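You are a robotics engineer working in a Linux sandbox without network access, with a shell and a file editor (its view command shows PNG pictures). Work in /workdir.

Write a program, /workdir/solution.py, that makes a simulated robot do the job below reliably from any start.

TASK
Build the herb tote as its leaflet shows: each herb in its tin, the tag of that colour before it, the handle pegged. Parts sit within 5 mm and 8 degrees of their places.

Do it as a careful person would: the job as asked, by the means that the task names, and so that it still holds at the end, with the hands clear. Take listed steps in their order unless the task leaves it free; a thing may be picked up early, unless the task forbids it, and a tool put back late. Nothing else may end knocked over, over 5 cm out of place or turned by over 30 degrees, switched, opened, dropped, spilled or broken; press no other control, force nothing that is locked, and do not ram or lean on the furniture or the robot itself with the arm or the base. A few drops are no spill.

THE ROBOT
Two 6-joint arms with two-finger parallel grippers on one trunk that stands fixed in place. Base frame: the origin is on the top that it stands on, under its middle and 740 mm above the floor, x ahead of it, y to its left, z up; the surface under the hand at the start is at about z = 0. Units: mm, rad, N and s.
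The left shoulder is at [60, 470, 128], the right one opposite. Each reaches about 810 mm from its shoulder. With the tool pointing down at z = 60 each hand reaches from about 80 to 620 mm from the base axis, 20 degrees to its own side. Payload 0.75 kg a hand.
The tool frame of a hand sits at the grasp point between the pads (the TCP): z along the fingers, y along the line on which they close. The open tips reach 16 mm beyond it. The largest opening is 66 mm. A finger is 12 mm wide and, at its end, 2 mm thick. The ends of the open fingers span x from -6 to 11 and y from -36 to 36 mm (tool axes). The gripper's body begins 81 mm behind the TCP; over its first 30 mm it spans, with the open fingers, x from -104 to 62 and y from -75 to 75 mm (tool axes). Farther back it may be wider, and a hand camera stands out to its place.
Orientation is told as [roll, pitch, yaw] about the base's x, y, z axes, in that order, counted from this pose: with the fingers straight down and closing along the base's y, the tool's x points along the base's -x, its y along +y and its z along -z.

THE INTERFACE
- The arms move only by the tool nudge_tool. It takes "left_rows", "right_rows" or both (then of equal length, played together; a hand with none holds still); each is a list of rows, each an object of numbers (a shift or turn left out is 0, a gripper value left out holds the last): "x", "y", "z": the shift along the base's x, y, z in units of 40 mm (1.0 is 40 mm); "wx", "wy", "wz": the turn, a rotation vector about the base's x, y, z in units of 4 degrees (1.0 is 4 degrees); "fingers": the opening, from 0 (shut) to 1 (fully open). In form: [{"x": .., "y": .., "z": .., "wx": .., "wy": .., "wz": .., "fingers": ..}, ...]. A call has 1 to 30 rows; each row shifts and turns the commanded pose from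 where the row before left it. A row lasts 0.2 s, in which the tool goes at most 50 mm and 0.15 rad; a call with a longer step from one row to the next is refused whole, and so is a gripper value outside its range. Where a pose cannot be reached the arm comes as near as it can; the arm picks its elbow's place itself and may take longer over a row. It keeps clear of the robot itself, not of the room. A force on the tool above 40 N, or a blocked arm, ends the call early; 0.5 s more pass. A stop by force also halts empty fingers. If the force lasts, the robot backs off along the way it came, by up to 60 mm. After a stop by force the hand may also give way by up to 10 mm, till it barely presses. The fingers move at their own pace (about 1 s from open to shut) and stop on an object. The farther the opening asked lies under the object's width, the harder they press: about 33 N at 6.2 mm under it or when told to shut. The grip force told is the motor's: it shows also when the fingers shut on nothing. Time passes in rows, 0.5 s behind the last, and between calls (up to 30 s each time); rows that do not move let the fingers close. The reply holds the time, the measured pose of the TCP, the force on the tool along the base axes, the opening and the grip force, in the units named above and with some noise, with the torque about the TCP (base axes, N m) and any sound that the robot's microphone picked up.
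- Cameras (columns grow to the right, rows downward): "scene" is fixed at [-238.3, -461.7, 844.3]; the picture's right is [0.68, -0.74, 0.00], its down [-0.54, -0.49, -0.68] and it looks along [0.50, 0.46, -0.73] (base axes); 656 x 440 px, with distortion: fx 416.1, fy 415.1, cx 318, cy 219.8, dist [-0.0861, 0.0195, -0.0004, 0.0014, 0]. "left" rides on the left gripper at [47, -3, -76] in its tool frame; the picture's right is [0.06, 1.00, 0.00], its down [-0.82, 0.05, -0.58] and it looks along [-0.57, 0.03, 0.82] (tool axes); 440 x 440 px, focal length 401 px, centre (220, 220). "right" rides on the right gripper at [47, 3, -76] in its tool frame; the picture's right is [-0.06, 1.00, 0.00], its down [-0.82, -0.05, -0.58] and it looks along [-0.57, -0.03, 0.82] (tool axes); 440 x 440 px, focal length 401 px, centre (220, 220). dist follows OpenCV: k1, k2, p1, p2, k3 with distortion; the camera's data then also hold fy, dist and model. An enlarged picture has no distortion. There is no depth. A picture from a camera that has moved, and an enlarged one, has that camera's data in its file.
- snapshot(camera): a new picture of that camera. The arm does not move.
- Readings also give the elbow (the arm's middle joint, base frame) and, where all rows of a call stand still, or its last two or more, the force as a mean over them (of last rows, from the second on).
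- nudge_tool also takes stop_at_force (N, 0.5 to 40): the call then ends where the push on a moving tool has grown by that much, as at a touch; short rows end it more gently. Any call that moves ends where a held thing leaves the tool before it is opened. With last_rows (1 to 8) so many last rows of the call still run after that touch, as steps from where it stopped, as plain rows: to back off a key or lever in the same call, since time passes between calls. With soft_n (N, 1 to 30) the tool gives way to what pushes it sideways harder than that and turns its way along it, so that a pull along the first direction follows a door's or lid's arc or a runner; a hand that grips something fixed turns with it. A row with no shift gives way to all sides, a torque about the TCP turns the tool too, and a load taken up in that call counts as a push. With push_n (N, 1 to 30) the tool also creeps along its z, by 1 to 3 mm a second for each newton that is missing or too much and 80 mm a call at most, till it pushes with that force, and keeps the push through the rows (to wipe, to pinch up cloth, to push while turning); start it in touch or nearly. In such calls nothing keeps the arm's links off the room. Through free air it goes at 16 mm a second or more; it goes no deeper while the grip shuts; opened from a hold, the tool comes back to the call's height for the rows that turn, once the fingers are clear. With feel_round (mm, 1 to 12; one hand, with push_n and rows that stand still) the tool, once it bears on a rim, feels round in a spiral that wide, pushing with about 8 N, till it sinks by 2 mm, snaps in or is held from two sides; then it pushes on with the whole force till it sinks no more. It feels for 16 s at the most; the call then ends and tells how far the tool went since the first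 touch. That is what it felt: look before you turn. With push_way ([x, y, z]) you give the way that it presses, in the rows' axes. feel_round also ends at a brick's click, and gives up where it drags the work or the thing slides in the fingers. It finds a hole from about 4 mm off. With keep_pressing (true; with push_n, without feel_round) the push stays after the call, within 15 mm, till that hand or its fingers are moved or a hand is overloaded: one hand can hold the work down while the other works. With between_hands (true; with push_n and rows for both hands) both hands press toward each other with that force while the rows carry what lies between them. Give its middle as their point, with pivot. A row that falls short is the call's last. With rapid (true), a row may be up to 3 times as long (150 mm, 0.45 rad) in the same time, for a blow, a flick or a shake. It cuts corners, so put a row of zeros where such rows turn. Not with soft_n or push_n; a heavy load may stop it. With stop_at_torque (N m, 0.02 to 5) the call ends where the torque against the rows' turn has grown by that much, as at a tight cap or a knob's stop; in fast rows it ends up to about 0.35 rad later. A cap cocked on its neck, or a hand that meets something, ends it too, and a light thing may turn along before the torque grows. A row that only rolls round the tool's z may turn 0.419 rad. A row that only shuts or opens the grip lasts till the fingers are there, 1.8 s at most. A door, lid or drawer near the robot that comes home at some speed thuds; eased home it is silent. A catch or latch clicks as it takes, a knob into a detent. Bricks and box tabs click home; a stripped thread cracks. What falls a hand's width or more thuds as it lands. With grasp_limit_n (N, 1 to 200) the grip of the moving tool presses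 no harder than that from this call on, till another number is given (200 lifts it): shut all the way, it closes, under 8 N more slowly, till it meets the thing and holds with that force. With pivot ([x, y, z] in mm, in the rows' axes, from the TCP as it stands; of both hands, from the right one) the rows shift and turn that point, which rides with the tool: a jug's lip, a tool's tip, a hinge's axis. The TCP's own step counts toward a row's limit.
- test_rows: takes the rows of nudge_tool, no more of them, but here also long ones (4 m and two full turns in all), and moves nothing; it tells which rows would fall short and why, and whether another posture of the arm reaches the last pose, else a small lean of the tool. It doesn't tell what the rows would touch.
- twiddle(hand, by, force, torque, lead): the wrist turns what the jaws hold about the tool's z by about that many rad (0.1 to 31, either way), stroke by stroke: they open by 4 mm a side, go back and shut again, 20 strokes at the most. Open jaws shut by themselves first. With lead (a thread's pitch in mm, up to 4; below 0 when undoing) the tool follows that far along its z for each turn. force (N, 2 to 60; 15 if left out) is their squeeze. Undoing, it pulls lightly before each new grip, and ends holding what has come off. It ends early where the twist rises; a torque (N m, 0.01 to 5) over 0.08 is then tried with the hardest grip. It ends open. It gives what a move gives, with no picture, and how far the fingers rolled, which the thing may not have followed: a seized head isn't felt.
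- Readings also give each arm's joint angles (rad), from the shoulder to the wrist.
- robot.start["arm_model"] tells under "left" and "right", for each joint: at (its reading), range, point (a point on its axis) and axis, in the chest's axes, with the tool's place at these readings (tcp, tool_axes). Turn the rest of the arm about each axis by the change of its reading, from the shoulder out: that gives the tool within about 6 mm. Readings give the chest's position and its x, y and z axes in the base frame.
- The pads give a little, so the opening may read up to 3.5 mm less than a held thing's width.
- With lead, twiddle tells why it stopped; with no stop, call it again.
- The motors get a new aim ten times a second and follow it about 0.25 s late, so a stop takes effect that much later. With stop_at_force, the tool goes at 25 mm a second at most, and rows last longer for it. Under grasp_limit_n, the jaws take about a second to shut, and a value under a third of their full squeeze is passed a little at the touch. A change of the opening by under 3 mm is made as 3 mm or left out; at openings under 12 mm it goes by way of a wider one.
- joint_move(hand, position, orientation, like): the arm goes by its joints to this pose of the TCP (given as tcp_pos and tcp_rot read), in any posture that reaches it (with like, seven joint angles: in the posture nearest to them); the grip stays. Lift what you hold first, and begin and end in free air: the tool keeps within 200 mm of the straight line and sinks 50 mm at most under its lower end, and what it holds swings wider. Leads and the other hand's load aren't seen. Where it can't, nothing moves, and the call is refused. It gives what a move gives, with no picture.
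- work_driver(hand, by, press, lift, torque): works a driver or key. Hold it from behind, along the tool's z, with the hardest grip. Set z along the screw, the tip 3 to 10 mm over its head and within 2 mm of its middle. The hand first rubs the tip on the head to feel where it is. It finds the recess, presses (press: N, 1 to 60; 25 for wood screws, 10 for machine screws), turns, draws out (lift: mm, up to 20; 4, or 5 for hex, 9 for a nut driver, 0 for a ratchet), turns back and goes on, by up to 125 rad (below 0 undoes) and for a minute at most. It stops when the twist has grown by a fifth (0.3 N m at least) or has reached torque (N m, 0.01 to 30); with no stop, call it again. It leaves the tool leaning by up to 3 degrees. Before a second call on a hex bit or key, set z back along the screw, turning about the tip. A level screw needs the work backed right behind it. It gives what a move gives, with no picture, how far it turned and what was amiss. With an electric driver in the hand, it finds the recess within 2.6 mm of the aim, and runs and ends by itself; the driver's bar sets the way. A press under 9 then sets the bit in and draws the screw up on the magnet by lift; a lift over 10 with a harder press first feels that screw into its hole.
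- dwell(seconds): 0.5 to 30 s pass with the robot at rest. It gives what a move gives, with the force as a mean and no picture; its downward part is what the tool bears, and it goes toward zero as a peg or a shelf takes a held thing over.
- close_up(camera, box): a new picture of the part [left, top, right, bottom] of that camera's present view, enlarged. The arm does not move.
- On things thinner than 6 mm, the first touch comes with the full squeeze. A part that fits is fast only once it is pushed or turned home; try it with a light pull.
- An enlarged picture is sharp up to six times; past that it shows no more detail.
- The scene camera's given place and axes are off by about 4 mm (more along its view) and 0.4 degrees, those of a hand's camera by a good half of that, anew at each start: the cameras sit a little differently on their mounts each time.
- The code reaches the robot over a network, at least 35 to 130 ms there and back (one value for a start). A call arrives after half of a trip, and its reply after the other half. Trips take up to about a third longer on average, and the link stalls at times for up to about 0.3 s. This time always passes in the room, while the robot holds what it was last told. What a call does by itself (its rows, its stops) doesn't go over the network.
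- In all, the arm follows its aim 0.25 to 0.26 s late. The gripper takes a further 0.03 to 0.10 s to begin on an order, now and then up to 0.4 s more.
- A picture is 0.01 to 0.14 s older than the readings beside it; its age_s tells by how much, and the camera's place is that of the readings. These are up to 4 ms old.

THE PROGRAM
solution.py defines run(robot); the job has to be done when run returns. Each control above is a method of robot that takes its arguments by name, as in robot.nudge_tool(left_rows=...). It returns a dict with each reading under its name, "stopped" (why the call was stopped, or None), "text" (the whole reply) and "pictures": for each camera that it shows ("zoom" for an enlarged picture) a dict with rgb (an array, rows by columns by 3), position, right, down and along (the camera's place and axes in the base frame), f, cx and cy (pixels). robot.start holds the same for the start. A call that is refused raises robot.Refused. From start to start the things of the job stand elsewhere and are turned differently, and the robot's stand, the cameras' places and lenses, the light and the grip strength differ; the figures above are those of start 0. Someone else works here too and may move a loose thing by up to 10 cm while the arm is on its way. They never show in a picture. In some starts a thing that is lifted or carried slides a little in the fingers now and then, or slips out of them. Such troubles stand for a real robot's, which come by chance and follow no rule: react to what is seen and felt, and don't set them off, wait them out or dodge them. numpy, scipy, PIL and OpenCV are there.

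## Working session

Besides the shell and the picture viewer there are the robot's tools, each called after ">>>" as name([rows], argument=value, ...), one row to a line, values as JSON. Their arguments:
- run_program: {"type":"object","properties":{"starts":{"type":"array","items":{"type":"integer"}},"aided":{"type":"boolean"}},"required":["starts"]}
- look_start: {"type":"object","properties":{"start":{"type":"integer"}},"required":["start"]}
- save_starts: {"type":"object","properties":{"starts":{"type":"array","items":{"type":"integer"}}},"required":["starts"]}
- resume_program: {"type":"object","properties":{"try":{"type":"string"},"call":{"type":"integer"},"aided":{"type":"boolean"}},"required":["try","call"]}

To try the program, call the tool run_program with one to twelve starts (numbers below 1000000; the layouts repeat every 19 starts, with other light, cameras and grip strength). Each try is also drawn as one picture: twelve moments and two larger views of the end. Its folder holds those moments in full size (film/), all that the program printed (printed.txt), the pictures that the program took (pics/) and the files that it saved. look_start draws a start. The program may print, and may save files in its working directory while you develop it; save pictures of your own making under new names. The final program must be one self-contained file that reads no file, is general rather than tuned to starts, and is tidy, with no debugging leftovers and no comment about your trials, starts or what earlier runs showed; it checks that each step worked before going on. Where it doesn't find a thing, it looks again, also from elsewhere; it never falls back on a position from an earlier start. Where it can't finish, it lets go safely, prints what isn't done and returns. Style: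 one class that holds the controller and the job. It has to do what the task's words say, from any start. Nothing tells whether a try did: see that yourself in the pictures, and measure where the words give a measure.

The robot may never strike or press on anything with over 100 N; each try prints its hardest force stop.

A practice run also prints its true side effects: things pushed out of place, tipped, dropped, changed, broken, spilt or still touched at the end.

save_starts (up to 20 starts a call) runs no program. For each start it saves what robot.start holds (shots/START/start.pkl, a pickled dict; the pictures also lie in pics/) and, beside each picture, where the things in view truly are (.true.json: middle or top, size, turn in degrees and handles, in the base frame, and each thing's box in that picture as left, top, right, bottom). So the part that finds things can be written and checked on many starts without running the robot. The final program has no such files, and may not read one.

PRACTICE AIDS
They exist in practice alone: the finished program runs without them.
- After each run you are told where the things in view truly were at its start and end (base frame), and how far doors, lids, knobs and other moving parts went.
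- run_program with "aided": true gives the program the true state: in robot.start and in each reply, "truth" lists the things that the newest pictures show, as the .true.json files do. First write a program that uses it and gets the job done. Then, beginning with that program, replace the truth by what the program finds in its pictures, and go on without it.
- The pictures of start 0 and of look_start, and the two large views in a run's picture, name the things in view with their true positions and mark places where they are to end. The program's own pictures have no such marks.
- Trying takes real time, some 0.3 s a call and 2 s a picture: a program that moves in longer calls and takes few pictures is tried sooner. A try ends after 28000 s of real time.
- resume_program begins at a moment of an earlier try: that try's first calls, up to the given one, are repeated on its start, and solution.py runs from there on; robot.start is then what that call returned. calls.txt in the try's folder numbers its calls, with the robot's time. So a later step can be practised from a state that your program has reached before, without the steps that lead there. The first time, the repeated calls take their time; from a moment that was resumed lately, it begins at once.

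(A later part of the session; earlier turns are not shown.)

```bash
cd /workdir; cat src/18_grasps.py src/19_places.py src/70_job.py
```

```text
# -------------------------------------------------------------------- the ways to hold a part

def pinch(points, axis, width, bite, cost=0.0, round_one=False):
    """Tool poses, in a part's frame, that close along an axis on these points, the tips `bite` beyond them."""
    side = np.cross(axis, Z if axis[2] == 0 else X)
    turns = about(axis, np.radians(np.arange(0, 360, 15 if round_one else 10))) @ np.c_[side, axis, np.cross(side, axis)]
    turns = about(Z, np.radians(np.arange(0, 360, 15)))[:, None] @ turns if round_one else [turns, turns * [-1, -1, 1]]
    tools = np.vstack([pose(point, np.reshape(turns, (-1, 3, 3))) @ pose((-2.5, 0, bite - TIP)) for point in points])
    return Record(tool=tools, width=np.full(len(tools), float(width)), cost=np.full(len(tools), cost))


def hand_balls(opening, load=None):
    """The gripper, and the dots of what it carries, as balls in the tool's frame."""
    fingers = FINGER_DOTS + opening / 2 * Y
    dots = np.vstack([fingers, fingers * [1, -1, 1]] + ([] if load is None else [load]))
    return np.vstack([np.c_[dots, np.zeros(len(dots))], HAND_BALLS + [0, 0, 0, 2]])


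def hand_solids(tool, opening):
    fingers = [tool @ pose(side * min(opening, FULL_OPENING) / 2 * Y, np.diag([1, side, 1])) for side in (1, -1)]
    return ([(None, tool, solid) for link, solid in ARM_SOLIDS if link == 5]
            + [(None, finger, solid) for finger in fingers for solid in FINGER])


def hand_gaps(world, tools, openings, enough=12.0):
    """The least distance of the gripper from a world, for each tool pose with its opening."""
    result = np.zeros(len(tools))
    for opening in np.unique(openings):
        balls, chosen = hand_balls(min(opening, FULL_OPENING)), openings == opening
        result[chosen] = gaps(world, apply(tools[chosen], balls[:, :3]), balls[:, 3], enough)
    return result


@functools.cache
def grasps_of(kind):
    """All grasps of a part that the gripper can take without touching it elsewhere.

    On their way the fingers have to clear a span, over a depth: more than the width where leaves are in between.
    """
    grasps = joined(PINCHES[kind.split()[-1]])
    grasps.span = np.maximum(grasps.width, 50.0 * (kind in HERBS))
    grasps.depth = np.full(len(grasps.width), 50.0 * (kind in HERBS))
    for back, wider, least in ((0, 1, -1), (0, 10, 1.5), (3, 10, 1.5), (8, 10, 1.5), (20, 10, 1.5), (STANDOFF, 66, 4)):
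        gap = hand_gaps(SHAPES[kind].bulk, grasps.tool @ pose(-back * Z), grasps.span + wider, 5)
        grasps = chosen_rows(grasps, gap > least)
    return grasps


STANDOFF, RETREAT, LIFT, HOVER = 55.0, 45.0, 40.0, 14.0
PLAYS, RELEASE = (16.0, 8.0), 6.0  # how much wider than a part the fingers open to take it, and to let it go
LEAVES_GIVE = 4.0  # a potted herb yields so far to a finger that brushes it
HANDOVER = 4.0  # its cost, against that of awkward postures and narrow gaps
PINCHES = {
    "holder": [pinch([8 * Z], X, 8.8, 5), pinch([(x, 0, 8) for x in (-64, 64)], X, 8.8, 5, 3)],
    "board": [pinch([211 * Z], X, 12, 7, 0.5), pinch([165 * Z], X, 12, 12), pinch([120 * Z], X, 12, 8, 0.5),
              pinch([202 * Z], Y, 42, 9, 1)],
    "tin": [pinch([68 * Z, 50 * Z], Y, 52, 9, round_one=True), pinch([25 * Z], Y, 52, 9, 1, True)],
    "slat": [pinch([(x, 0, 30)], Y, 8, bite, abs(x) / 20 + 1.5 * (bite < 6))
             for x in (-64, -8, 0, 8, 64) for bite in (4, 7)] + [pinch([(x, 0, 17) for x in (-70, 0, 70)], Z, 34, 2, 2)],
    "handle": [pinch([(x, 0, 0)], axis, width, 6, abs(x) / 30) for x in (-70, -35, 0, 35, 70)
               for axis, width in ((Y, 18), (Z, 14))],
    "peg": [pinch([33 * Z], Y, 14, 6, round_one=True), pinch([24 * Z], Y, 14, 6, 1, True),
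            pinch([9 * Z], Y, 6.7, 5, 2, True)],
    "tag": [pinch([(0, -1.5, z) for z in (-12, 0, 12)], X, 44, 6), pinch([(0, -1.5, 13.5), (0, -1.5, -14)], Y, 3, 4.5, 1),
            pinch([(x, -1.5, z) for x in (-17, 17) for z in (-8, 11)], Y, 3, 4, 2),
            pinch([(x, -1.5, 0) for x in (-13, 0, 13)], Z, 38, 6, 0.5), pinch([(0, 11, -2)], X, 24, 5, 1)]}
PINCHES.update(dict.fromkeys(HERBS, [pinch([67 * Z], Y, 43.5, 7, round_one=True), pinch([56 * Z], Y, 43, 8, 0.5, True),
                                     pinch([28 * Z], Y, 41, 8, 1, True)]))
GRIP = {"tin": 20, **dict.fromkeys(HERBS, 13)}  # the squeeze in N for what is soft


# -------------------------------------------------------------------- the leaflet

def stage(spots, mouths, end, hover, back=Z, start=np.eye(4), give=0.0):
    """A straight push, against the direction `back`, of a part whose spots have to fit into openings.

    Distances count from the pose `start`: the part waits at `hover`, meets an opening at each mouth and stops at `end`.
    Where it misses an opening, the base yields by `give`.
    """
    return Record(spots=np.array(spots, float), mouths=mouths, end=end, hover=hover, back=back, start=start, give=give)


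def way_in(stages, cost=0.0):
    moves = [each.start @ pose(distance * each.back) for each in stages
             for distance in (each.hover, each.mouths[0], (each.mouths[0] + each.end) / 2, each.end)]
    return Record(stages=stages, moves=np.array([pose(35 * Z) @ moves[0]] + moves), cost=cost)


def lowering(spots, mouths, drops):
    """The ways of a part that goes straight down and may be let go at any of these heights."""
    return [way_in([stage(spots, mouths, drop, mouths[0] + HOVER)], 0.15 * (drop - drops[0])) for drop in drops]


def threading(end):
    """The handle goes slanted over one board into the other's hole, is levelled, and is drawn back into the first."""
    hole = pose((end * SLOT_X, 0, 1.25))
    slanted = hole @ pose(rotation=about(Y, end * SLANT)) @ pose(-end * SLOT_X * X)
    return way_in([stage([end * 182 * X], (38.5,), -45, 50, -end * X, slanted, LEAN),
                   stage([-end * 182 * X], (38.5,), 0, 45, end * X, pose(1.25 * Z), LEAN)])


def fitting(base, at, play, turns, ways, feature=(0, 0, 0)):
    """Where a part belongs: at a spot of its base, or midway between the same feature of two bases.

    It has so much play there, and looks the same after any of the turns.
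    """
    return Record(base=base, at=np.array(at, float), play=play, turns=pose(rotation=turns), ways=ways,
                  feature=np.array(feature, float))


SLANT, LEAN = 0.125, 11.0
ONE_WAY, TWO_WAYS, ANY_WAY = (about(Z, np.arange(count) * 2 * np.pi / count) for count in (1, 2, 24))
BOARDS, SLATS, PEGS = ((kind + " 1", kind + " 2") for kind in ("board", "slat", "peg"))
TINS, TAGS = (tuple(colour + kind for colour in COLOURS) for kind in (" tin", " tag"))
STEPS = (("holder",), BOARDS, TINS, HERBS, SLATS, TAGS, ("handle",), PEGS)
PLACES = {"holder": fitting(("floor",), DECK * Z, 1, TWO_WAYS, lowering(box((-120, 120), (-41, 41), (0,)), (22,), (0, 3)))}
for name, x in zip(BOARDS, (-SLOT_X, SLOT_X)):
    PLACES[name] = fitting(("floor",), (x, 0, DECK), 0.5, TWO_WAYS, lowering([-25 * Y, 25 * Y], (22,), (0,)))
for name, x in zip(TINS, TIN_X):
    PLACES[name] = fitting(("holder",), x * X, 1.5, ANY_WAY, lowering([0 * Z], (16,), (0, 6)))
for name, tin in zip(HERBS, TINS):
    PLACES[name] = fitting((tin,), 4 * Z, 1.5, ANY_WAY, lowering([0 * Z], (76,), (20, 26, 34, 44)))
for name, y in zip(SLATS, (SLAT_Y, -SLAT_Y)):
    PLACES[name] = fitting(BOARDS, -12 * Z, 0.5, TWO_WAYS,
                           lowering([(x, 0, 8) for x in (-SLOT_X, SLOT_X)], (32.5, 20.5), (0, 8, 14)), (0, y, NOTCH_Z))
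for name, x in zip(TAGS, TIN_X):
    PLACES[name] = fitting(("slat 2",), (x, -5.25, 32.2), 1.2, ONE_WAY, lowering([(0, 5, -10)], (21, 13), (0, 5)))
PLACES["handle"] = fitting(BOARDS, -1.25 * Z, 0.8, np.vstack([TWO_WAYS, TWO_WAYS @ about(X, np.pi)]),
                           [threading(-1), threading(1)], HOLE_Z * Z)
for name, x in zip(PEGS, (-PEG_X, PEG_X)):
    PLACES[name] = fitting(("handle",), (x, 0, -11), 0.6, ANY_WAY, lowering([0 * Z], (18,), (0, 5, 10)))
SEARCH_ORDER = BOARDS + SLATS + ("holder", "handle", "stand", "rack", "rail") + TINS + HERBS + TAGS + PEGS

    # ---------------------------------------------------------------- the job

    def take_stock(self):
        """Calibrates on the leaflet, then finds the parts and what else stands on the table."""
        self.rise()
        leaflet = self.leaflet_pictures()
        if not self.calibrate(leaflet):
            leaflet += self.leaflet_pictures()
            require(self.calibrate(leaflet), "the leaflet was not found")
        views = self.table_pictures()
        self.learn_light(leaflet, views)
        self.locate_floor(views)
        for name in SEARCH_ORDER:
            carried = {"stand": "board", "rack": "slat"}.get(name)
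            spots = [self.middle(other) for other in self.parts if kind_of(other) == carried]
            self.find(name, views, np.mean(spots, 0) if spots else None, 50)
        self.room = [self.leaflet, self.wall] + OUTSKIRTS
        self.room += self.strangers(views)

    def locate_floor(self, views):
        require(self.find("floor", views), "the floor was not found")
        self.level(views)

    def misfit(self, name):
        """How far a part is from its place: the shift of its middle, and its turn."""
        model, seats = self.parts[name].shape, self.seat(name) @ PLACES[name].turns
        frame = self.where(name)
        turns = np.linalg.norm(step_between(seats, frame)[:, 3:], axis=1)
        turn = np.arccos(min(1, seats[0, :3, 2] @ frame[:3, 2])) if len(model.outline) else turns.min()
        return np.linalg.norm(self.middle(name) - apply(seats[turns.argmin()], model.middle)), turn

    def fits(self, name):
        shift, turn = self.misfit(name)
        return shift < 3.8 and turn < 0.1

    def is_home(self, name):
        names = [name, *PLACES[name].base]
        views = self.observe(names[name in HERBS:], self.middle(name)[None], 0.5)
        if name in HERBS:
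            return self.measure(names[1:] + ["floor"], views) and self.fits(name) and self.colour_fits(name, views)
        return self.measure(names + ["floor"], views) and self.fits(name)

    def in_the_way(self, name):
        """The loose tags and pegs that lie on a part or where it belongs."""
        corners = self.parts[name].shape.corners
        outline = convex(box(*np.c_[corners.min(0), corners.max(0)]))
        world = gather([(None, frame, outline) for frame in (self.where(name), self.seat(name))])
        return [other for other in TAGS + PEGS if other in self.parts and other not in self.built + [name]
                and gaps(world, apply(self.where(other), self.parts[other].shape.dots), 0) < 1]

    def clear_away(self, name):
        self.locate(name)
        self.set_aside(name)

    def install(self, name):
        """One try at getting a part into its place, from wherever it is."""
        if not self.holder_of(name):
            self.locate(name)
            for other in self.in_the_way(name) if name not in TAGS + PEGS else ():
                self.attempt(self.clear_away, other)
                self.empty_hands()
        if self.holder_of(name) or not self.fits(name):
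            self.put(name, self.carry(name, self.goal(name)))
        self.built.append(name)
        if not self.is_home(name):
            self.built.remove(name)
            require(False, "it did not come to rest in its place")

    def attempt(self, action, name):
        """Tells whether an action on a part went through, and notes the trouble if not."""
        try:
            action(name)
            return True
        except (RuntimeError, self.robot.Refused) as trouble:
            self.troubles[name] = str(trouble)
            return False

    def empty_hands(self):
        """Sets down what the hands hold: on a free patch or, failing that, right where they are."""
        for hand in HANDS:
            if hand in self.held and not self.attempt(self.set_aside, self.held[hand].name):
                for holder in list(self.held):
                    self.advance(holder, pose(-400 * Z) @ self.tool(holder), -Z)
                    self.let_go(holder)

    def do_step(self, names):
        """Installs the parts of one step of the leaflet, giving each several turns. Tells whether all are in."""
        for name in names * 5:
            if name not in self.built:
                if not self.attempt(self.install, name) and self.holder_of(name):
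                    self.attempt(self.install, name)
                self.empty_hands()
        return all(name in self.built for name in names)

    def build(self):
        self.take_stock()
        for names in STEPS:
            if not self.do_step(names):
                break
        for hand in HANDS:
            self.rest(hand)
        for name in PLACES:
            if name not in self.built:
                print(f"Not in its place: {name} ({self.troubles.get(name, 'an earlier step is not done')}).")


def run(robot):
    ToteBuilder(robot).build()
```

```bash
cd /workdir; cat src/55_track.py src/40_fit.py
```

```text
    # ---------------------------------------------------------------- keeping track of the parts

    def glance(self, points):
        """Pictures of some points by all the cameras that face them as they stand."""
        return [view for view in (self.look_at(camera, points) for camera in self.mount) if view]

    def visit(self, hand, q, points):
        """The picture, if any, that an empty hand gets of some points from a posture."""
        if not self.travel(hand, q):
            return []
        self.set_fingers(hand, FULL_OPENING)
        return [view for view in [self.look_at(hand, points)] if view]

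    def free_hands(self, spot):
        return sorted((hand for hand in HANDS if hand not in self.held), key=lambda hand: -SIDE[hand] * spot[1])

    def surroundings(self, name, spots):
        corners = apply(self.where(name), self.parts[name].shape.corners)
        corners = corners[np.linalg.norm(corners - spots[:, None], axis=-1).min(0) < 240]
        return np.vstack([corners] + [spot + box(*[(-40, 40)] * 3) for spot in spots])

    def insight(self, view, names, worlds, spots):
        """How firmly a view fixes a part, or the first against the others, at each spot: inverse covariances."""
        firm = []
        for name, world in zip(names, worlds):
            points, _, across = self.edges_seen(self.parts[name].shape, self.where(name), view, world)
            weight = 1 / (1 + ((points - spots[:, None]) ** 2).sum(-1) / 45 ** 2)
            firm.append(np.einsum("sn,na,nb->sab", weight, across, across) + 1e-3 * np.eye(3))
        doubt = np.linalg.inv(firm[0]) + (np.linalg.inv(sum(firm[1:])) if firm[1:] else 0)
        return np.linalg.inv(doubt + 0.3 ** 2 * np.eye(3))

    def observe(self, names, spots, error, loose=0 * Z):
        """Pictures from as many places as it takes to measure a part, or one against others, with so small an error."""
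        region, squash = self.surroundings(names[0], spots), np.eye(3) - 0.7 * np.outer(loose, loose)
        centre, near = (region.min(0) + region.max(0)) / 2, np.clip(1.15 * np.linalg.norm(np.ptp(region, axis=0)), 180, 400)

        def doubt(known):
            return np.sqrt(np.linalg.eigvalsh(squash @ np.linalg.inv(known) @ squash)[:, -1].mean())

        def gain(view):
            return self.insight(view, names, [self.blockers(view, [name]) for name in names], spots)

        views = self.glance(region)
        known = sum(map(gain, views), np.tile(np.eye(3) / 9, (len(spots), 1, 1)))
        for hand in self.free_hands(centre):
            if doubt(known) < error:
                break
            postures, lens = self.vantages(hand, centre, near, near + 170)[:36], self.view_of(hand, self.lens[hand])
            worlds = [self.obstacles(hand, [name]) for name in names]
            gains = [self.insight(Record(**{**vars(lens), "pose": eye}), names, worlds, spots)
                     for eye in self.tool(hand, postures) @ self.mount[hand]]
            for _ in range(min(3, len(gains))):
                costs = [doubt(known + more) for more in gains] + 3e-5 * np.abs(postures - self.joints(hand)) @ SWING
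                best = np.argmin(costs)
                if doubt(known) < error or doubt(known + gains[best]) > 0.95 * doubt(known):
                    break
                gains[best] = 0
                for view in self.visit(hand, postures[best], region):
                    views.append(view)
                    known = known + gain(view)
            if len(self.held) < 1 and doubt(known) > 2 * error:
                self.rest(hand)
            else:
                break
        return views

    def tracked(self, name, leeway=1.0):
        """A part as a body to be fitted, with the doubt that goes with how it is held or rests."""
        hand, model = self.holder_of(name), self.parts[name].shape
        size = model.size.max()
        if hand:
            tool, lever = self.tool(hand), np.linalg.norm((self.load(hand) - 11 * Z)[:, ::2], axis=1).max()
            tilt = min(0.07, 3 / size + 0.005)
            body = self.body(name, self.where(name), np.array([2, 1.2, 2]), [tilt, min(0.15, 6 / lever), tilt])
            body.pivot, body.doubt = apply(tool, 11 * Z), np.kron(np.eye(2), tool[:3, :3]) @ body.doubt
        elif name in BOARDS and name in self.built:
            body = self.body(name, self.where(name), 1.2, 0.008)
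            body.pivot, hinge = body.pose[:3, 3], body.pose[:3, 1]
            body.doubt[3:, 3:] += 0.02 * np.outer(hinge, hinge)
        else:
            tilt = 2.5 / size if name != "floor" else 0.003
            body = self.body(name, self.where(name), 1.5, np.array([tilt, tilt, 2.5 / size]))
        body.doubt *= leeway
        return body

    def note(self, name, frame, without=()):
        """Takes a measured pose for true. What is built moves with the floor."""
        hand = self.holder_of(name)
        if hand:
            self.held[hand].grip = inverse(self.tool(hand)) @ frame
        if name == "floor":
            for other in set(self.built) - set(without):
                self.parts[other].pose = frame @ inverse(self.where(name)) @ self.parts[other].pose
        self.parts[name].pose = frame

    def measure(self, names, views):
        """Updates the poses of parts from pictures. Tells whether these bear out the first part."""
        best = None
        for leeway in (1, 2, 3.5):
            bodies = [self.tracked(name, leeway) for name in dict.fromkeys(names)]
            self.fit(bodies, views)
            supports = [body.support for body in bodies if body.seen > 12]
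            if best is None or sum(supports) - 0.015 * leeway > best[0]:
                best = sum(supports) - 0.015 * leeway, bodies
            if min(supports, default=1) > 0.6:
                break
        good = [body for body in best[1] if body.support > 0.42 and body.seen > 12]
        for body in good:
            self.note(body.name, body.pose, [body.name for body in good])
        return names[0] in [body.name for body in good]

    def colour_shares(self, name, views):
        """How much of a part shows its colour in pictures: where it should be, and a little aside in each direction."""
        model, shown = self.parts[name].shape, []
        points = apply(self.where(name), model.core) + 14 * unit(box(*[(0, -1, 1)] * 3))[:, None]
        for view in views:
            pixels = self.project(view, points).round().astype(int)
            seen = ((pixels >= 0) & (pixels < view.size)).all((0, 2))
            seen[seen] = ~hidden(self.blockers(view, [name]), view.pose[:3, 3], points[0, seen], -2)
            shown.append(self.shows(view, model.colours)[pixels[:, seen, 1], pixels[:, seen, 0]])
        shown = np.hstack(shown)
        return shown.mean(1) if shown.shape[1] > 15 else None

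    def colour_fits(self, name, views):
        shares = self.colour_shares(name, views)
        return shares is None or shares[0] > max(0.4, shares.max() - 0.12)

    def look_round(self, centre, radius, count):
        """Pictures of a patch of the table, from sides as unlike as can be."""
        region, near = centre + box((-radius, radius), (-radius, radius), (-20, 20)), np.clip(2.6 * radius, 180, 400)
        views, ways = [view for view in [self.look_at("scene", region)] if view], [-Z]
        for hand in self.free_hands(centre):
            if len(ways) <= count:
                self.rest(OTHER[hand])
                postures, world = self.vantages(hand, centre, near, near + 110), self.obstacles(hand)
                eyes = (self.tool(hand, postures) @ self.mount[hand])[:, :3, 3]
                clear = [not hidden(world, eye, centre[None] + 45 * unit(eye - centre))[0] for eye in eyes]
                sides = unit(eyes - centre)
                fitness = np.where(clear & (sides[:, 2] > 0.4), 0.5 * sides[:, 2], -9) if len(eyes) else np.zeros(0)
                while len(ways) <= count and (fitness > 0).any():
                    best = np.argmax(fitness + np.linalg.norm(sides[:, None] - ways, axis=-1).min(1))
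                    fitness[best], fresh = -9, self.visit(hand, postures[best], region)
                    views, ways = views + fresh, ways + [sides[best]] * len(fresh)
        return views

    def find(self, name, views, centre=None, radius=0):
        """Searches pictures for a part, round a spot or all over the table. Tells whether it is there."""
        area = (TABLE_LOW, TABLE_HIGH) if centre is None else (centre[:2] - radius, centre[:2] + radius)
        body = self.search(name, views, area)
        if body is None or body.support < 0.46 or body.merit < 0.04:
            return False
        self.parts.setdefault(name, Record(shape=body.model, pose=body.pose))
        self.note(name, body.pose)
        return True

    def middle(self, name):
        return apply(self.where(name), self.parts[name].shape.middle)

    def locate(self, name):
        """Makes sure where a loose part lies now, and searches ever wider if it is gone."""
        if name in self.parts:
            centre = self.middle(name)
            if name.endswith("tag"):
                if self.find(name, self.look_round(centre, 40, 4), centre, 20):
                    return
            elif self.measure([name], self.observe([name], centre[None], 0.45)):
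                return
            self.parts.pop(name)
            if self.find(name, self.look_round(centre, 130 + SHAPES[kind_of(name)].size[0] / 4, 6), centre, 140):
                return self.locate(name) if name.endswith("tag") else None
        require(self.find(name, self.table_pictures(40)), "it was not found")

    # ---------------------------------------------------------------- measuring parts by their edges

    def blockers(self, view, without=()):
        """All that may stand between a camera and what it looks at."""
        arms = [entry for hand in HANDS
                for entry in self.arm_solids(hand, self.motors(hand, view.told[hand]) + self.offset[hand],
                                             view.width[hand])]
        world = gather(arms + self.fixed_solids() + self.part_solids(without) + [("room", np.eye(4), self.leaflet)])
        world.planes[(world.planes @ np.r_[view.pose[:3, 3], 1]).max(1) < 12, :, 3] = 1e6
        return world

    def tones(self, view):
        """The picture as logarithms of brightness and of two colour ratios."""
        if not hasattr(view, "tones"):
            view.tones = cv2.transform(np.log(view.rgb * self.gain[view.camera] + np.float32(12)),
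                                       np.array([[0.25, 0.5, 0.25], [1, -1, 0], [0, -1, 1]]))
        return view.tones

    @staticmethod
    def edges_of(model, frame, eye):
        """Points on a part's edges and outline as seen from an eye, and the edges' directions."""
        local = apply(inverse(frame), eye)
        edges, (z, radius) = [model.edges], model.outline.T
        for side in (1, -1):
            angle = np.arctan2(local[1], local[0]) + side * np.arccos(np.minimum(radius / np.hypot(*local[:2]), 1))
            edges.append(np.c_[radius * np.cos(angle), radius * np.sin(angle), z, np.outer(np.ones(len(z)), Z)])
        edges = np.vstack(edges)
        return apply(frame, edges[:, :3]), edges[:, 3:] @ frame[:3, :3].T

    def edges_seen(self, model, frame, view, world):
        """The points on a part's edges that a view shows, with the directions along and across the edges."""
        eye = view.pose[:3, 3]
        points, along = self.edges_of(model, frame, eye)
        pixels, sight = self.project(view, points), points - eye
        across = np.cross(unit(sight), along)
        seen = np.flatnonzero(((pixels > 3) & (pixels < view.size - 4)).all(1)
                              & (np.linalg.norm(across, axis=1) > 0.3) & (sight @ view.pose[:3, 2] > 40))
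        if len(seen):
            seen = seen[~hidden(model.bulk, apply(inverse(frame), eye), apply(inverse(frame), points[seen]),
                                1.2 if len(model.outline) else 0.3)]
            seen = seen[~hidden(world, eye, points[seen], 0.3)]
        return points[seen], along[seen], unit(across[seen])

    def edge_marks(self, model, frame, view, world, reach):
        """For points on a part's edges: where across them, within reach, the picture changes, and how much."""
        points, along, across = self.edges_seen(model, frame, view, world)
        if len(points) < 4:
            return None
        sight = points - view.pose[:3, 3]
        grain = np.median(np.linalg.norm(sight, axis=1)) / view.focal
        step = max(reach / 24, 0.5 * grain)
        half = max(round(reach / step), 4) + 3
        offsets = np.arange(-half, half + 1) * step
        picture = cv2.GaussianBlur(self.tones(view), (0, 0), max(0.6, 0.8 * step / grain))
        spots = self.project(view, points[:, None, None] + offsets[:, None, None] * across[:, None, None]
                             + np.array([[-1.2], [0], [1.2]]) * along[:, None, None]).astype(np.float32)
        profile = cv2.remap(picture, spots.reshape(len(points), -1, 2), None, cv2.INTER_LINEAR,
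                            borderMode=cv2.BORDER_REPLICATE).reshape(len(points), -1, 3, 3).mean(2)
        change = np.linalg.norm((profile[:, 4:] - profile[:, :-4]) * (1, 1.3, 1.3), axis=-1)
        before, here, after = change[:, :-2], change[:, 1:-1], change[:, 2:]
        strength = np.where((here > before) & (here >= after), here ** 2 / (here ** 2 + 0.06 ** 2), 0)
        strength *= np.sqrt(here / (here + 0.15))
        places = offsets[3:-3] + step * (after - before) / np.maximum(2 * (2 * here - before - after), 1e-6)
        best = np.argsort(-strength, axis=1)[:, :6]
        return Record(points=points, across=across, grain=np.full(len(points), grain),
                      places=np.take_along_axis(places, best, 1), strength=np.take_along_axis(strength, best, 1),
                      turns=np.cross(sight, across) @ view.pose[:3, :2])

    @staticmethod
    def mark_fit(marks, shifts, blur):
        """How well each of an edge point's marks agrees with that point shifted across its edge."""
        width = np.hypot(blur, 0.8 * marks.grain)[:, None]
        return marks.strength * np.exp(-0.5 * ((marks.places - shifts[..., None]) / width) ** 2)

    def best_shift(self, marks, slopes, reach, caution=0.004):
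        """Tries many poses, given in units of their doubt, for the one that meets the most edges."""
        chosen = self.random.permutation(len(slopes))[:500]
        marks, slopes = chosen_rows(marks, chosen), slopes[chosen]
        grid = np.linspace(-1.5 * reach, 1.5 * reach, 121)
        tries = self.random.normal(size=(2000, slopes.shape[1])) * np.linspace(0, 1.3, 2000)[:, None]
        scale = np.sqrt((slopes ** 2).mean(0)) + 1e-6
        for blur in np.geomspace(max(reach / 7, 0.7), 0.7, 4):
            table = self.mark_fit(marks, grid[:, None], blur).max(-1)
            table[[0, -1]] = table.mean(0)
            cells = np.clip((tries @ slopes.T - grid[0]) / (grid[1] - grid[0]) + 0.5, 0, 120).astype(np.int16)
            score = table[cells, np.arange(len(slopes))].mean(1) - caution * (tries ** 2).sum(1)
            leaders = tries[np.argsort(-score)[:30]]
            shake = self.random.normal(size=(900, len(scale))) * np.minimum(0.45 * blur / scale, 0.5)
            tries = np.vstack([leaders, np.tile(leaders, (30, 1)) + shake])
        return leaders[0]

    def fit(self, bodies, views, worlds=None):
        """Fits the poses of parts to the edges in pictures, and notes how well these bear each one out.

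        A body has a model, a pose, a name, and its doubt: a pivot and a 6 x 6 matrix of likely steps about it.
        """
        worlds = worlds or [[self.blockers(view, [body.name]) for view in views] for body in bodies]
        count, views = 6 * len(bodies), [Record(**{**vars(view), "tones": self.tones(view)}) for view in views]
        starts, eyes = [body.pose for body in bodies], [view.pose for view in views]
        values, mixed = np.zeros(count + 2 * len(views)), len({view.camera for view in views}) > 1
        wobble = [np.hypot(AIM_DOUBT, mixed * 1.2 / np.linalg.norm(eye[:3, 3] - bodies[0].pivot)) for eye in eyes]
        for stage in range(3):
            found, slopes, owner = [], [], []
            for b, body in enumerate(bodies):
                turns = skew(apply(body.pose, body.model.corners) - body.pivot) @ body.doubt[3:]
                sweep = np.linalg.norm(body.doubt[:3]) + 0.7 * np.linalg.norm(turns, axis=(1, 2)).mean()
                reach = np.clip(1.5 * sweep, 4, 25) if stage == 0 else 4.0 - stage
                own = []
                for v, view in enumerate(views):
                    marks = self.edge_marks(body.model, body.pose, view, worlds[b][v], reach)
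                    if marks:
                        marks.slopes = np.zeros((len(marks.points), len(values)))
                        marks.slopes[:, 6 * b:6 * b + 6] = np.c_[
                            marks.across, np.cross(marks.points - body.pivot, marks.across)] @ body.doubt
                        marks.slopes[:, count + 2 * v:count + 2 * v + 2] = -wobble[v] * marks.turns
                        marks.view = np.full(len(marks.points), v)
                        own.append(marks)
                body.support, body.seen = 0.0, 0
                if own:
                    own = joined(own)
                    own.body = np.full(len(own.points), b)
                    if stage == 0:
                        values[6 * b:6 * b + 6] = self.best_shift(own, own.slopes[:, 6 * b:6 * b + 6], reach)
                    found.append(own)
            if not found:
                return
            marks, origin = joined(found), values * (stage > 0)
            for v in np.unique(marks.view) if stage == 0 and mixed and len(views) < 15 else ():
                own = chosen_rows(marks, marks.view == v)
                own.places = own.places - (own.slopes @ values)[:, None]
                values[count + 2 * v:][:2] = self.best_shift(own, own.slopes[:, count + 2 * v:][:, :2], 4.0, 0.02)
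            for blur in ((1.2, 0.9), (0.9, 0.7, 0.5, 0.5), (0.5, 0.4, 0.4))[stage]:
                agreement = self.mark_fit(marks, marks.slopes @ (values - origin), blur)
                wanted = np.take_along_axis(marks.places, agreement.argmax(1)[:, None], 1)[:, 0]
                weighted = marks.slopes.T * agreement.max(1) / (0.7 ** 2 + (2 * marks.grain) ** 2)
                certainty = weighted @ marks.slopes + np.eye(len(values))
                values = np.linalg.solve(certainty, weighted @ (wanted + marks.slopes @ origin))
            for b, body in enumerate(bodies):
                body.pose = moved(pose(body.pivot), body.doubt @ values[6 * b:6 * b + 6]) @ pose(-body.pivot) @ starts[b]
            for v, view in enumerate(views):
                view.pose = eyes[v] @ pose(rotation=spin(np.r_[wobble[v] * values[count + 2 * v:][:2], 0]))
        agreement = self.mark_fit(marks, marks.slopes @ (values - origin), 0.5).max(1)
        for b, body in enumerate(bodies):
            if (marks.body == b).any():
                body.support, body.seen = agreement[marks.body == b].mean(), (marks.body == b).sum()
        return Record(marks=marks, views=views, agreement=agreement, covariance=np.linalg.inv(certainty))
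```

```bash
cd /workdir; cat src/20_arm.py src/25_world.py
```

```text
class ToteBuilder:
    """The controller and the job."""

    def __init__(self, robot):
        self.robot = robot
        self.random = np.random.default_rng(0)
        self.offset = {hand: np.zeros(6) for hand in HANDS}
        self.shift = {hand: np.zeros(3) for hand in HANDS}
        self.shoulder = dict(SHOULDER)
        self.told, self.read, self.width, self.aim = {}, {}, {}, {}
        self.take_readings(robot.start)
        self.way = {hand: np.zeros(6) for hand in HANDS}
        for hand in HANDS:
            self.aim[hand] = self.read[hand] + self.lead(hand, self.read[hand], np.zeros(6))
        self.parts, self.held, self.troubles, self.room, self.built = {}, {}, {}, [], []
        self.given_mount = {"scene": np.eye(4)}
        for hand in HANDS:
            self.given_mount[hand] = inverse(self.tool(hand)) @ self.given_pose(robot.start["pictures"][hand])
        self.mount = dict(self.given_mount)
        self.lens = {camera: robot.start["pictures"][camera] for camera in self.mount}

    # ---------------------------------------------------------------- kinematics

    def links(self, hand, q):
        """The frames of turret, upper arm, forearm, wrist fork, wrist and tool."""
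        shifts = (self.shoulder[hand], 0 * Z, UPPER_ARM, FOREARM * Z, 0 * Z, HAND_LENGTH * Z)
        frames = []
        for index, (shift, axis) in enumerate(zip(shifts, (Z, Y, Y, Z, Y, Z))):
            joint = pose(shift, about(axis, q[..., index]))
            frames.append(frames[-1] @ joint if frames else joint)
        return frames

    def tool(self, hand, q=None):
        return self.links(hand, self.joints(hand) if q is None else q)[-1]

    def motors(self, hand, told):
        return self.solve(hand, pose(self.shift[hand] + self.shoulder[hand] - SHOULDER[hand]) @ told)

    def joints(self, hand):
        return self.read[hand] + self.offset[hand]

    def solve(self, hand, tool):
        """The joint angles for tool poses; a pose beyond reach gives a stretched arm."""
        wrist = tool[..., :3, 3] - HAND_LENGTH * tool[..., :3, 2] - self.shoulder[hand]
        upper, crook = np.linalg.norm(UPPER_ARM), np.arctan2(UPPER_ARM[0], UPPER_ARM[2])
        cosine = ((wrist ** 2).sum(-1) - upper ** 2 - FOREARM ** 2) / (2 * upper * FOREARM)
        bend = np.arccos(np.clip(cosine, -1, 1))
        turret = np.arctan2(wrist[..., 1], wrist[..., 0])
        lean = np.arctan2(np.hypot(wrist[..., 0], wrist[..., 1]), wrist[..., 2])
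        lean = lean - np.arctan2(FOREARM * np.sin(bend), upper + FOREARM * np.cos(bend))
        rest = about(Y, -lean - bend) @ about(Z, -turret) @ tool[..., :3, :3]
        return np.stack([turret, lean - crook, bend + crook,
                         np.arctan2(rest[..., 1, 2], rest[..., 0, 2]),
                         np.arccos(np.clip(rest[..., 2, 2], -1, 1)),
                         np.arctan2(rest[..., 2, 1], -rest[..., 2, 0])], -1)

    def leeway(self, hand, q):
        """How far the joints are from their nearest limit; negative beyond it."""
        read = q - self.offset[hand]
        return np.minimum(read - JOINT_LOW, JOINT_HIGH - read).min(-1)

    def jacobian(self, hand, q, point):
        frames = self.links(hand, q)
        axes = np.array([frame[:3, k] for frame, k in zip(frames, (2, 1, 1, 2, 1, 2))])
        origins = np.array([frame[:3, 3] for frame in frames])
        return np.hstack([np.cross(axes, point - origins), axes]).T

    def lead(self, hand, q, way):
        """By how much the aim has to lead the joints while they move that way."""
        frames = self.links(hand, q)
        elbow, wrist, tool = frames[2][..., :3, 3], frames[3][..., :3, 3], frames[5]
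        masses = ((0.8, 0.3 * SHOULDER[hand] + 0.7 * elbow, 1), (0.32, 0.67 * elbow + 0.33 * wrist, 2),
                  (0.41, 0.2 * elbow + 0.8 * wrist, 3),
                  (0.9, wrist + 85 * tool[..., :3, 2] - 12 * tool[..., :3, 0], 5))
        load = np.zeros(q.shape)
        for joint, (frame, k) in enumerate(zip(frames, (2, 1, 1, 2, 1, 2))):
            moment = sum(mass * (at - frame[..., :3, 3]) for mass, at, last in masses if last >= joint)
            load[..., joint] = 9.81e-3 * (moment[..., 0] * frame[..., 1, k] - moment[..., 1] * frame[..., 0, k])
        return SAG * load + way * (PLAY + PLAY_GAIN * np.abs(load))

    # ---------------------------------------------------------------- motion

    def call(self, name, **arguments):
        reply = getattr(self.robot, name)(**arguments)
        if "left_tcp_pos" in reply:
            self.take_readings(reply)
        return reply

    def take_readings(self, reply):
        for hand in HANDS:
            turn = Rotation.from_euler("xyz", reply[hand + "_tcp_rot"]).as_matrix() @ np.diag([-1, 1, -1])
            self.told[hand] = pose(reply[hand + "_tcp_pos"], turn)
            self.read[hand] = self.motors(hand, self.told[hand])
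            self.width[hand] = reply[hand + "_gripper_width"]

    def send(self, hand, aims):
        """Plays a list of joint aims as rows. Tells whether all of them ran."""
        start = self.aim[hand]
        chain = [start]
        for aim in aims:
            step = step_between(*self.tool(hand, np.array([chain[-1], aim])))
            count = int(max(np.linalg.norm(step[:3]) / 46, np.linalg.norm(step[3:]) / 0.14)) + 1
            chain += list(np.linspace(chain[-1], aim, count + 1)[1:])
        tools = self.tool(hand, np.array(chain))
        steps = step_between(tools[:-1], tools[1:]) / np.repeat([40, np.radians(4)], 3)
        rows = [dict(zip(("x", "y", "z", "wx", "wy", "wz"), step.tolist())) for step in steps]
        for first in range(0, len(rows), 30):
            reply = self.call("nudge_tool", **{hand + "_rows": rows[first:first + 30]})
            if reply["stopped"] or "reach" in reply["text"]:
                self.aim[hand] = self.read[hand].copy()
                return False
        self.aim[hand] = chain[-1]
        return True

    def follow(self, hand, path, pace=36.0, learn=0.6):
        """Moves along joint waypoints, at most `pace` mm a row, making up for sag and friction."""
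        points = np.vstack([self.joints(hand), path])
        steps = np.diff(points, axis=0)
        lengths = np.abs(steps) @ SWING
        lengths = np.maximum(lengths, 260 * np.abs(steps).max(1)) / pace
        marks = np.r_[0, np.cumsum(lengths + 1e-9)]
        count = int(np.ceil(marks[-1] * 1.2))
        share = np.arange(1, count + 1) / count
        along = marks[-1] * (share - 0.06 * np.sin(2 * np.pi * share))
        wanted = np.stack([np.interp(along, marks, points[:, j]) for j in range(6)], 1) - self.offset[hand]
        leads = [self.lead(hand, wanted, way) for way in (-1, 1)]
        at, aim, way, driven, aims = self.read[hand], self.aim[hand], self.way[hand], np.zeros(6, bool), []
        for q, down, up in zip(wanted, *leads):
            moving = np.abs(q - at) > 1.5e-4
            way, at = np.where(moving, np.sign(q - at), way), np.where(moving, q, at)
            aim, driven = np.where(moving, q + np.where(way > 0, up, down), aim), driven | moving
            aims.append(aim)
        if not self.send(hand, aims + aims[-1:]):
            return False
        self.way[hand] = way
        now = self.read[hand]
        self.aim[hand] = aim + learn * driven * (now + self.lead(hand, now, way) - aim)
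        return True

    def settle(self, hand, goal, points, within=0.6, tries=6, loose=0 * Z):
        """Brings points of the tool to where they are at a goal pose, moving only joints worth their friction."""
        point, squash = apply(goal, points.mean(0)), np.eye(3) - 0.85 * np.outer(loose, loose)
        levers = np.vstack([squash @ np.c_[np.eye(3), -skew(arm)] for arm in apply(goal, points) - point])
        weight = np.linalg.cholesky(levers.T @ levers / len(points) + np.diag(np.repeat([0, 200], 3))).T
        for attempt in range(tries + 1):
            q = self.joints(hand)
            error = weight @ step_between(self.tool(hand) @ pose(points.mean(0)), goal @ pose(points.mean(0)))
            if np.linalg.norm(error) < within or attempt == tries or (attempt > 1 and np.linalg.norm(error) > 5):
                break
            jacobian = weight @ self.jacobian(hand, q, point)
            reach = np.linalg.norm(jacobian, axis=0)
            best, change = error @ error, None
            for chosen in map(np.array, itertools.product((False, True), repeat=6)):
                used = jacobian * chosen
                step = np.linalg.solve(used.T @ used + np.eye(6), used.T @ error)
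                doubt = chosen * reach * np.where(step * self.way[hand] > 0, 1.0e-3, 1.4e-3)
                cost = np.sum((used @ step - error) ** 2) + doubt @ doubt
                if cost < best - 1e-9:
                    best, change = cost, step
            if change is None or not self.follow(hand, [q + change]):
                break
        return np.linalg.norm(error)

    def line(self, hand, start, end, spacing=8.0):
        """Joint waypoints along the straight way between two tool poses."""
        step = step_between(start, end)
        count = int(max(np.linalg.norm(step[:3]), 150 * np.linalg.norm(step[3:])) / spacing) + 1
        return self.solve(hand, moved(start, np.arange(1, count + 1)[:, None] / count * step))

    def glide(self, hand, goal, pace=14.0, learn=0.6):
        return self.follow(hand, self.line(hand, self.tool(hand), goal), pace, learn)

    def set_fingers(self, hand, opening, squeeze=200):
        """Opens or shuts a hand; with that many newtons at most."""
        if abs(min(opening, FULL_OPENING) - self.width[hand]) > 2:
            rows = [{"fingers": float(min(opening / FULL_OPENING, 1))}, {}, {}]
            self.call("nudge_tool", **{hand + "_rows": rows}, grasp_limit_n=squeeze)

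    def relax(self, hand):
        """Takes the strain out of the joints, so that the arm neither presses nor springs away."""
        self.send(hand, [self.read[hand] + self.lead(hand, self.read[hand], np.zeros(6))] * 2)

    # ---------------------------------------------------------------- the world as solids

    def arm_solids(self, hand, q=None, opening=None):
        frames = self.links(hand, self.joints(hand) if q is None else q)
        return ([(hand, frames[link], solid) for link, solid in ARM_SOLIDS if link < 5]
                + hand_solids(frames[5], self.width[hand] if opening is None else opening))

    @staticmethod
    def fixed_solids():
        return ([("trunk", np.eye(4), solid) for solid in TRUNK]
                + [("foot", pose(SHOULDER[hand] * [1, 1, 0]), solid) for hand in HANDS for solid in FOOT])

    def part_solids(self, without=()):
        return [(name, self.where(name), solid) for name, part in self.parts.items()
                if name not in without for solid in part.shape.solids]

    def where(self, name):
        for hand, hold in self.held.items():
            if hold.name == name:
                return self.tool(hand) @ hold.grip
        return self.parts[name].pose

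    def obstacles(self, hand, without=(), other_arm=True):
        """All that this arm has to keep clear of, apart from what it holds."""
        without = list(without) + ([self.held[hand].name] if hand in self.held else [])
        room = [("room", np.eye(4), solid) for solid in [TABLE] + self.room]
        return gather(self.part_solids(without) + self.fixed_solids() + room
                      + (self.arm_solids(OTHER[hand]) if other_arm else []))

    def load(self, hand):
        hold = self.held.get(hand)
        return apply(hold.grip, self.parts[hold.name].shape.dots) if hold else None

    def clearance(self, hand, q, world, balls, enough=25.0):
        """The least gap of the arm, at each set of joint angles, to the world and to itself."""
        frames = self.links(hand, np.atleast_2d(q))
        near = apply(frames[5], balls[:, :3])
        arm = [(apply(frames[link], part[:, :3]), part[:, 3] + 4) for link, part in ARM_BALLS[2:] if link < 5]
        points = np.concatenate([near] + [at for at, _ in arm], 1)
        gap = gaps(world, points, np.concatenate([balls[:, 3]] + [radius for _, radius in arm]), enough)
        for link, length, radius in ((1, 300, 42), (2, 235, 30)):
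            local = apply(inverse(frames[link]), near)
            local[..., 2] -= np.clip(local[..., 2], 0, length)
            gap = np.minimum(gap, 3 * ((np.linalg.norm(local, axis=-1) - balls[:, 3]).min(1) - radius + 4))
        return gap

    def route(self, hand, goal, world, balls):
        """Joint waypoints to a goal through free air, or None. Trees grow from both ends, ever closer to things."""
        reach = SWING + 0.6 * max(0.0, np.linalg.norm(balls[:, :3], axis=1).max() - 150)
        ends = np.array([self.joints(hand), goal])
        at_ends, margin = self.clearance(hand, ends, world, balls), 18.0

        def free_share(a, b):
            """How much of each straight way between two postures is free."""
            a, b = np.broadcast_arrays(a, b)
            counts, done = np.ceil(np.abs(b - a) @ reach / 18 + 1e-6), np.zeros(len(a))
            rows = np.arange(len(a))
            while len(rows):
                shares = np.minimum((done[rows, None] + np.arange(1, 7)) / counts[rows, None], 1)
                q = (a[rows, None] + shares[..., None] * (b - a)[rows, None]).reshape(-1, 6)
                needed = np.minimum(margin, (at_ends - 1 + 0.08 * np.abs(q[:, None] - ends) @ reach).min(1))
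                steps = (self.clearance(hand, q, world, balls, margin + 1) > needed).reshape(-1, 6).cumprod(1).sum(1)
                done[rows] += steps
                rows = rows[(steps == 6) & (done[rows] < counts[rows])]
            return np.minimum(done / counts, 1)

        def grow(tree, targets):
            """Extends a tree toward targets. Gives the new nodes' numbers and how far each got."""
            near = np.linalg.norm((tree.nodes - targets[:, None]) * reach, axis=-1).argmin(1)
            shares = free_share(tree.nodes[near], targets)[:, None]
            tree.nodes = np.vstack([tree.nodes, tree.nodes[near] + shares * (targets - tree.nodes[near])])
            tree.parents += list(near)
            return np.arange(-len(targets), 0) + len(tree.nodes), shares[:, 0]

        def branch(tree, node):
            return [tree.nodes[node]] + (branch(tree, tree.parents[node]) if node else [])

        def shortened(path):
            path, kept = np.vstack([np.linspace(a, b, 3)[:2] for a, b in zip(path, path[1:])] + [path[-1]]), [0]
            while kept[-1] < len(path) - 1:
                whole = np.flatnonzero(free_share(path[kept[-1]], path[kept[-1] + 1:]) == 1)
                kept.append(kept[-1] + 1 + whole.max(initial=0))
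            return path[kept]

        trees = [Record(nodes=end[None], parents=[0]) for end in ends]
        if free_share(ends[:1], ends[1:]) == 1:
            return ends[1:]
        for turn in range(90):
            tree, other, margin = trees[turn % 2], trees[1 - turn % 2], max(8.0, min(18.0, 21 - turn / 3))
            q = tree.nodes[self.random.integers(len(tree.nodes), size=30)]
            shifted = pose(self.random.normal(size=(15, 3)) * 45 + 35 * Z) @ self.tool(hand, q[:15]) @ pose(-15 * Z)
            q = np.vstack([self.solve(hand, shifted), q[15:] + self.random.normal(size=(15, 6)) * 45 / np.maximum(reach, 130)])
            q = self.random.permutation(q[self.leeway(hand, q) > 0.03])[:16]
            fresh, shares = grow(tree, q)
            fresh = fresh[np.argsort(-shares)[:8]]
            met, shares = grow(other, tree.nodes[fresh])
            if (shares == 1).any():
                path = branch(tree, fresh[shares.argmax()])[::-1] + branch(other, met[shares.argmax()])[1:]
                return shortened(shortened(path[::2 * (turn % 2) - 1])[::-1])[1:]
        return None

    def travel(self, hand, goal):
        """Goes to a set of joint angles through free air, slower where it is tight. Tells whether it got there."""
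        world, balls = self.obstacles(hand), hand_balls(self.width[hand], self.load(hand))
        path = self.route(hand, goal, world, balls)
        if path is None:
            return False
        path = np.vstack([np.linspace(a, b, int(np.abs(b - a) @ SWING / 30) + 2)[1:]
                          for a, b in zip([self.joints(hand), *path], path)])
        gap = np.pad(self.clearance(hand, path, world, balls), 2, "edge")
        return self.follow(hand, path, np.clip(1.7 * np.min([gap[k:k + len(path)] for k in range(5)], 0), 14, 40))
```

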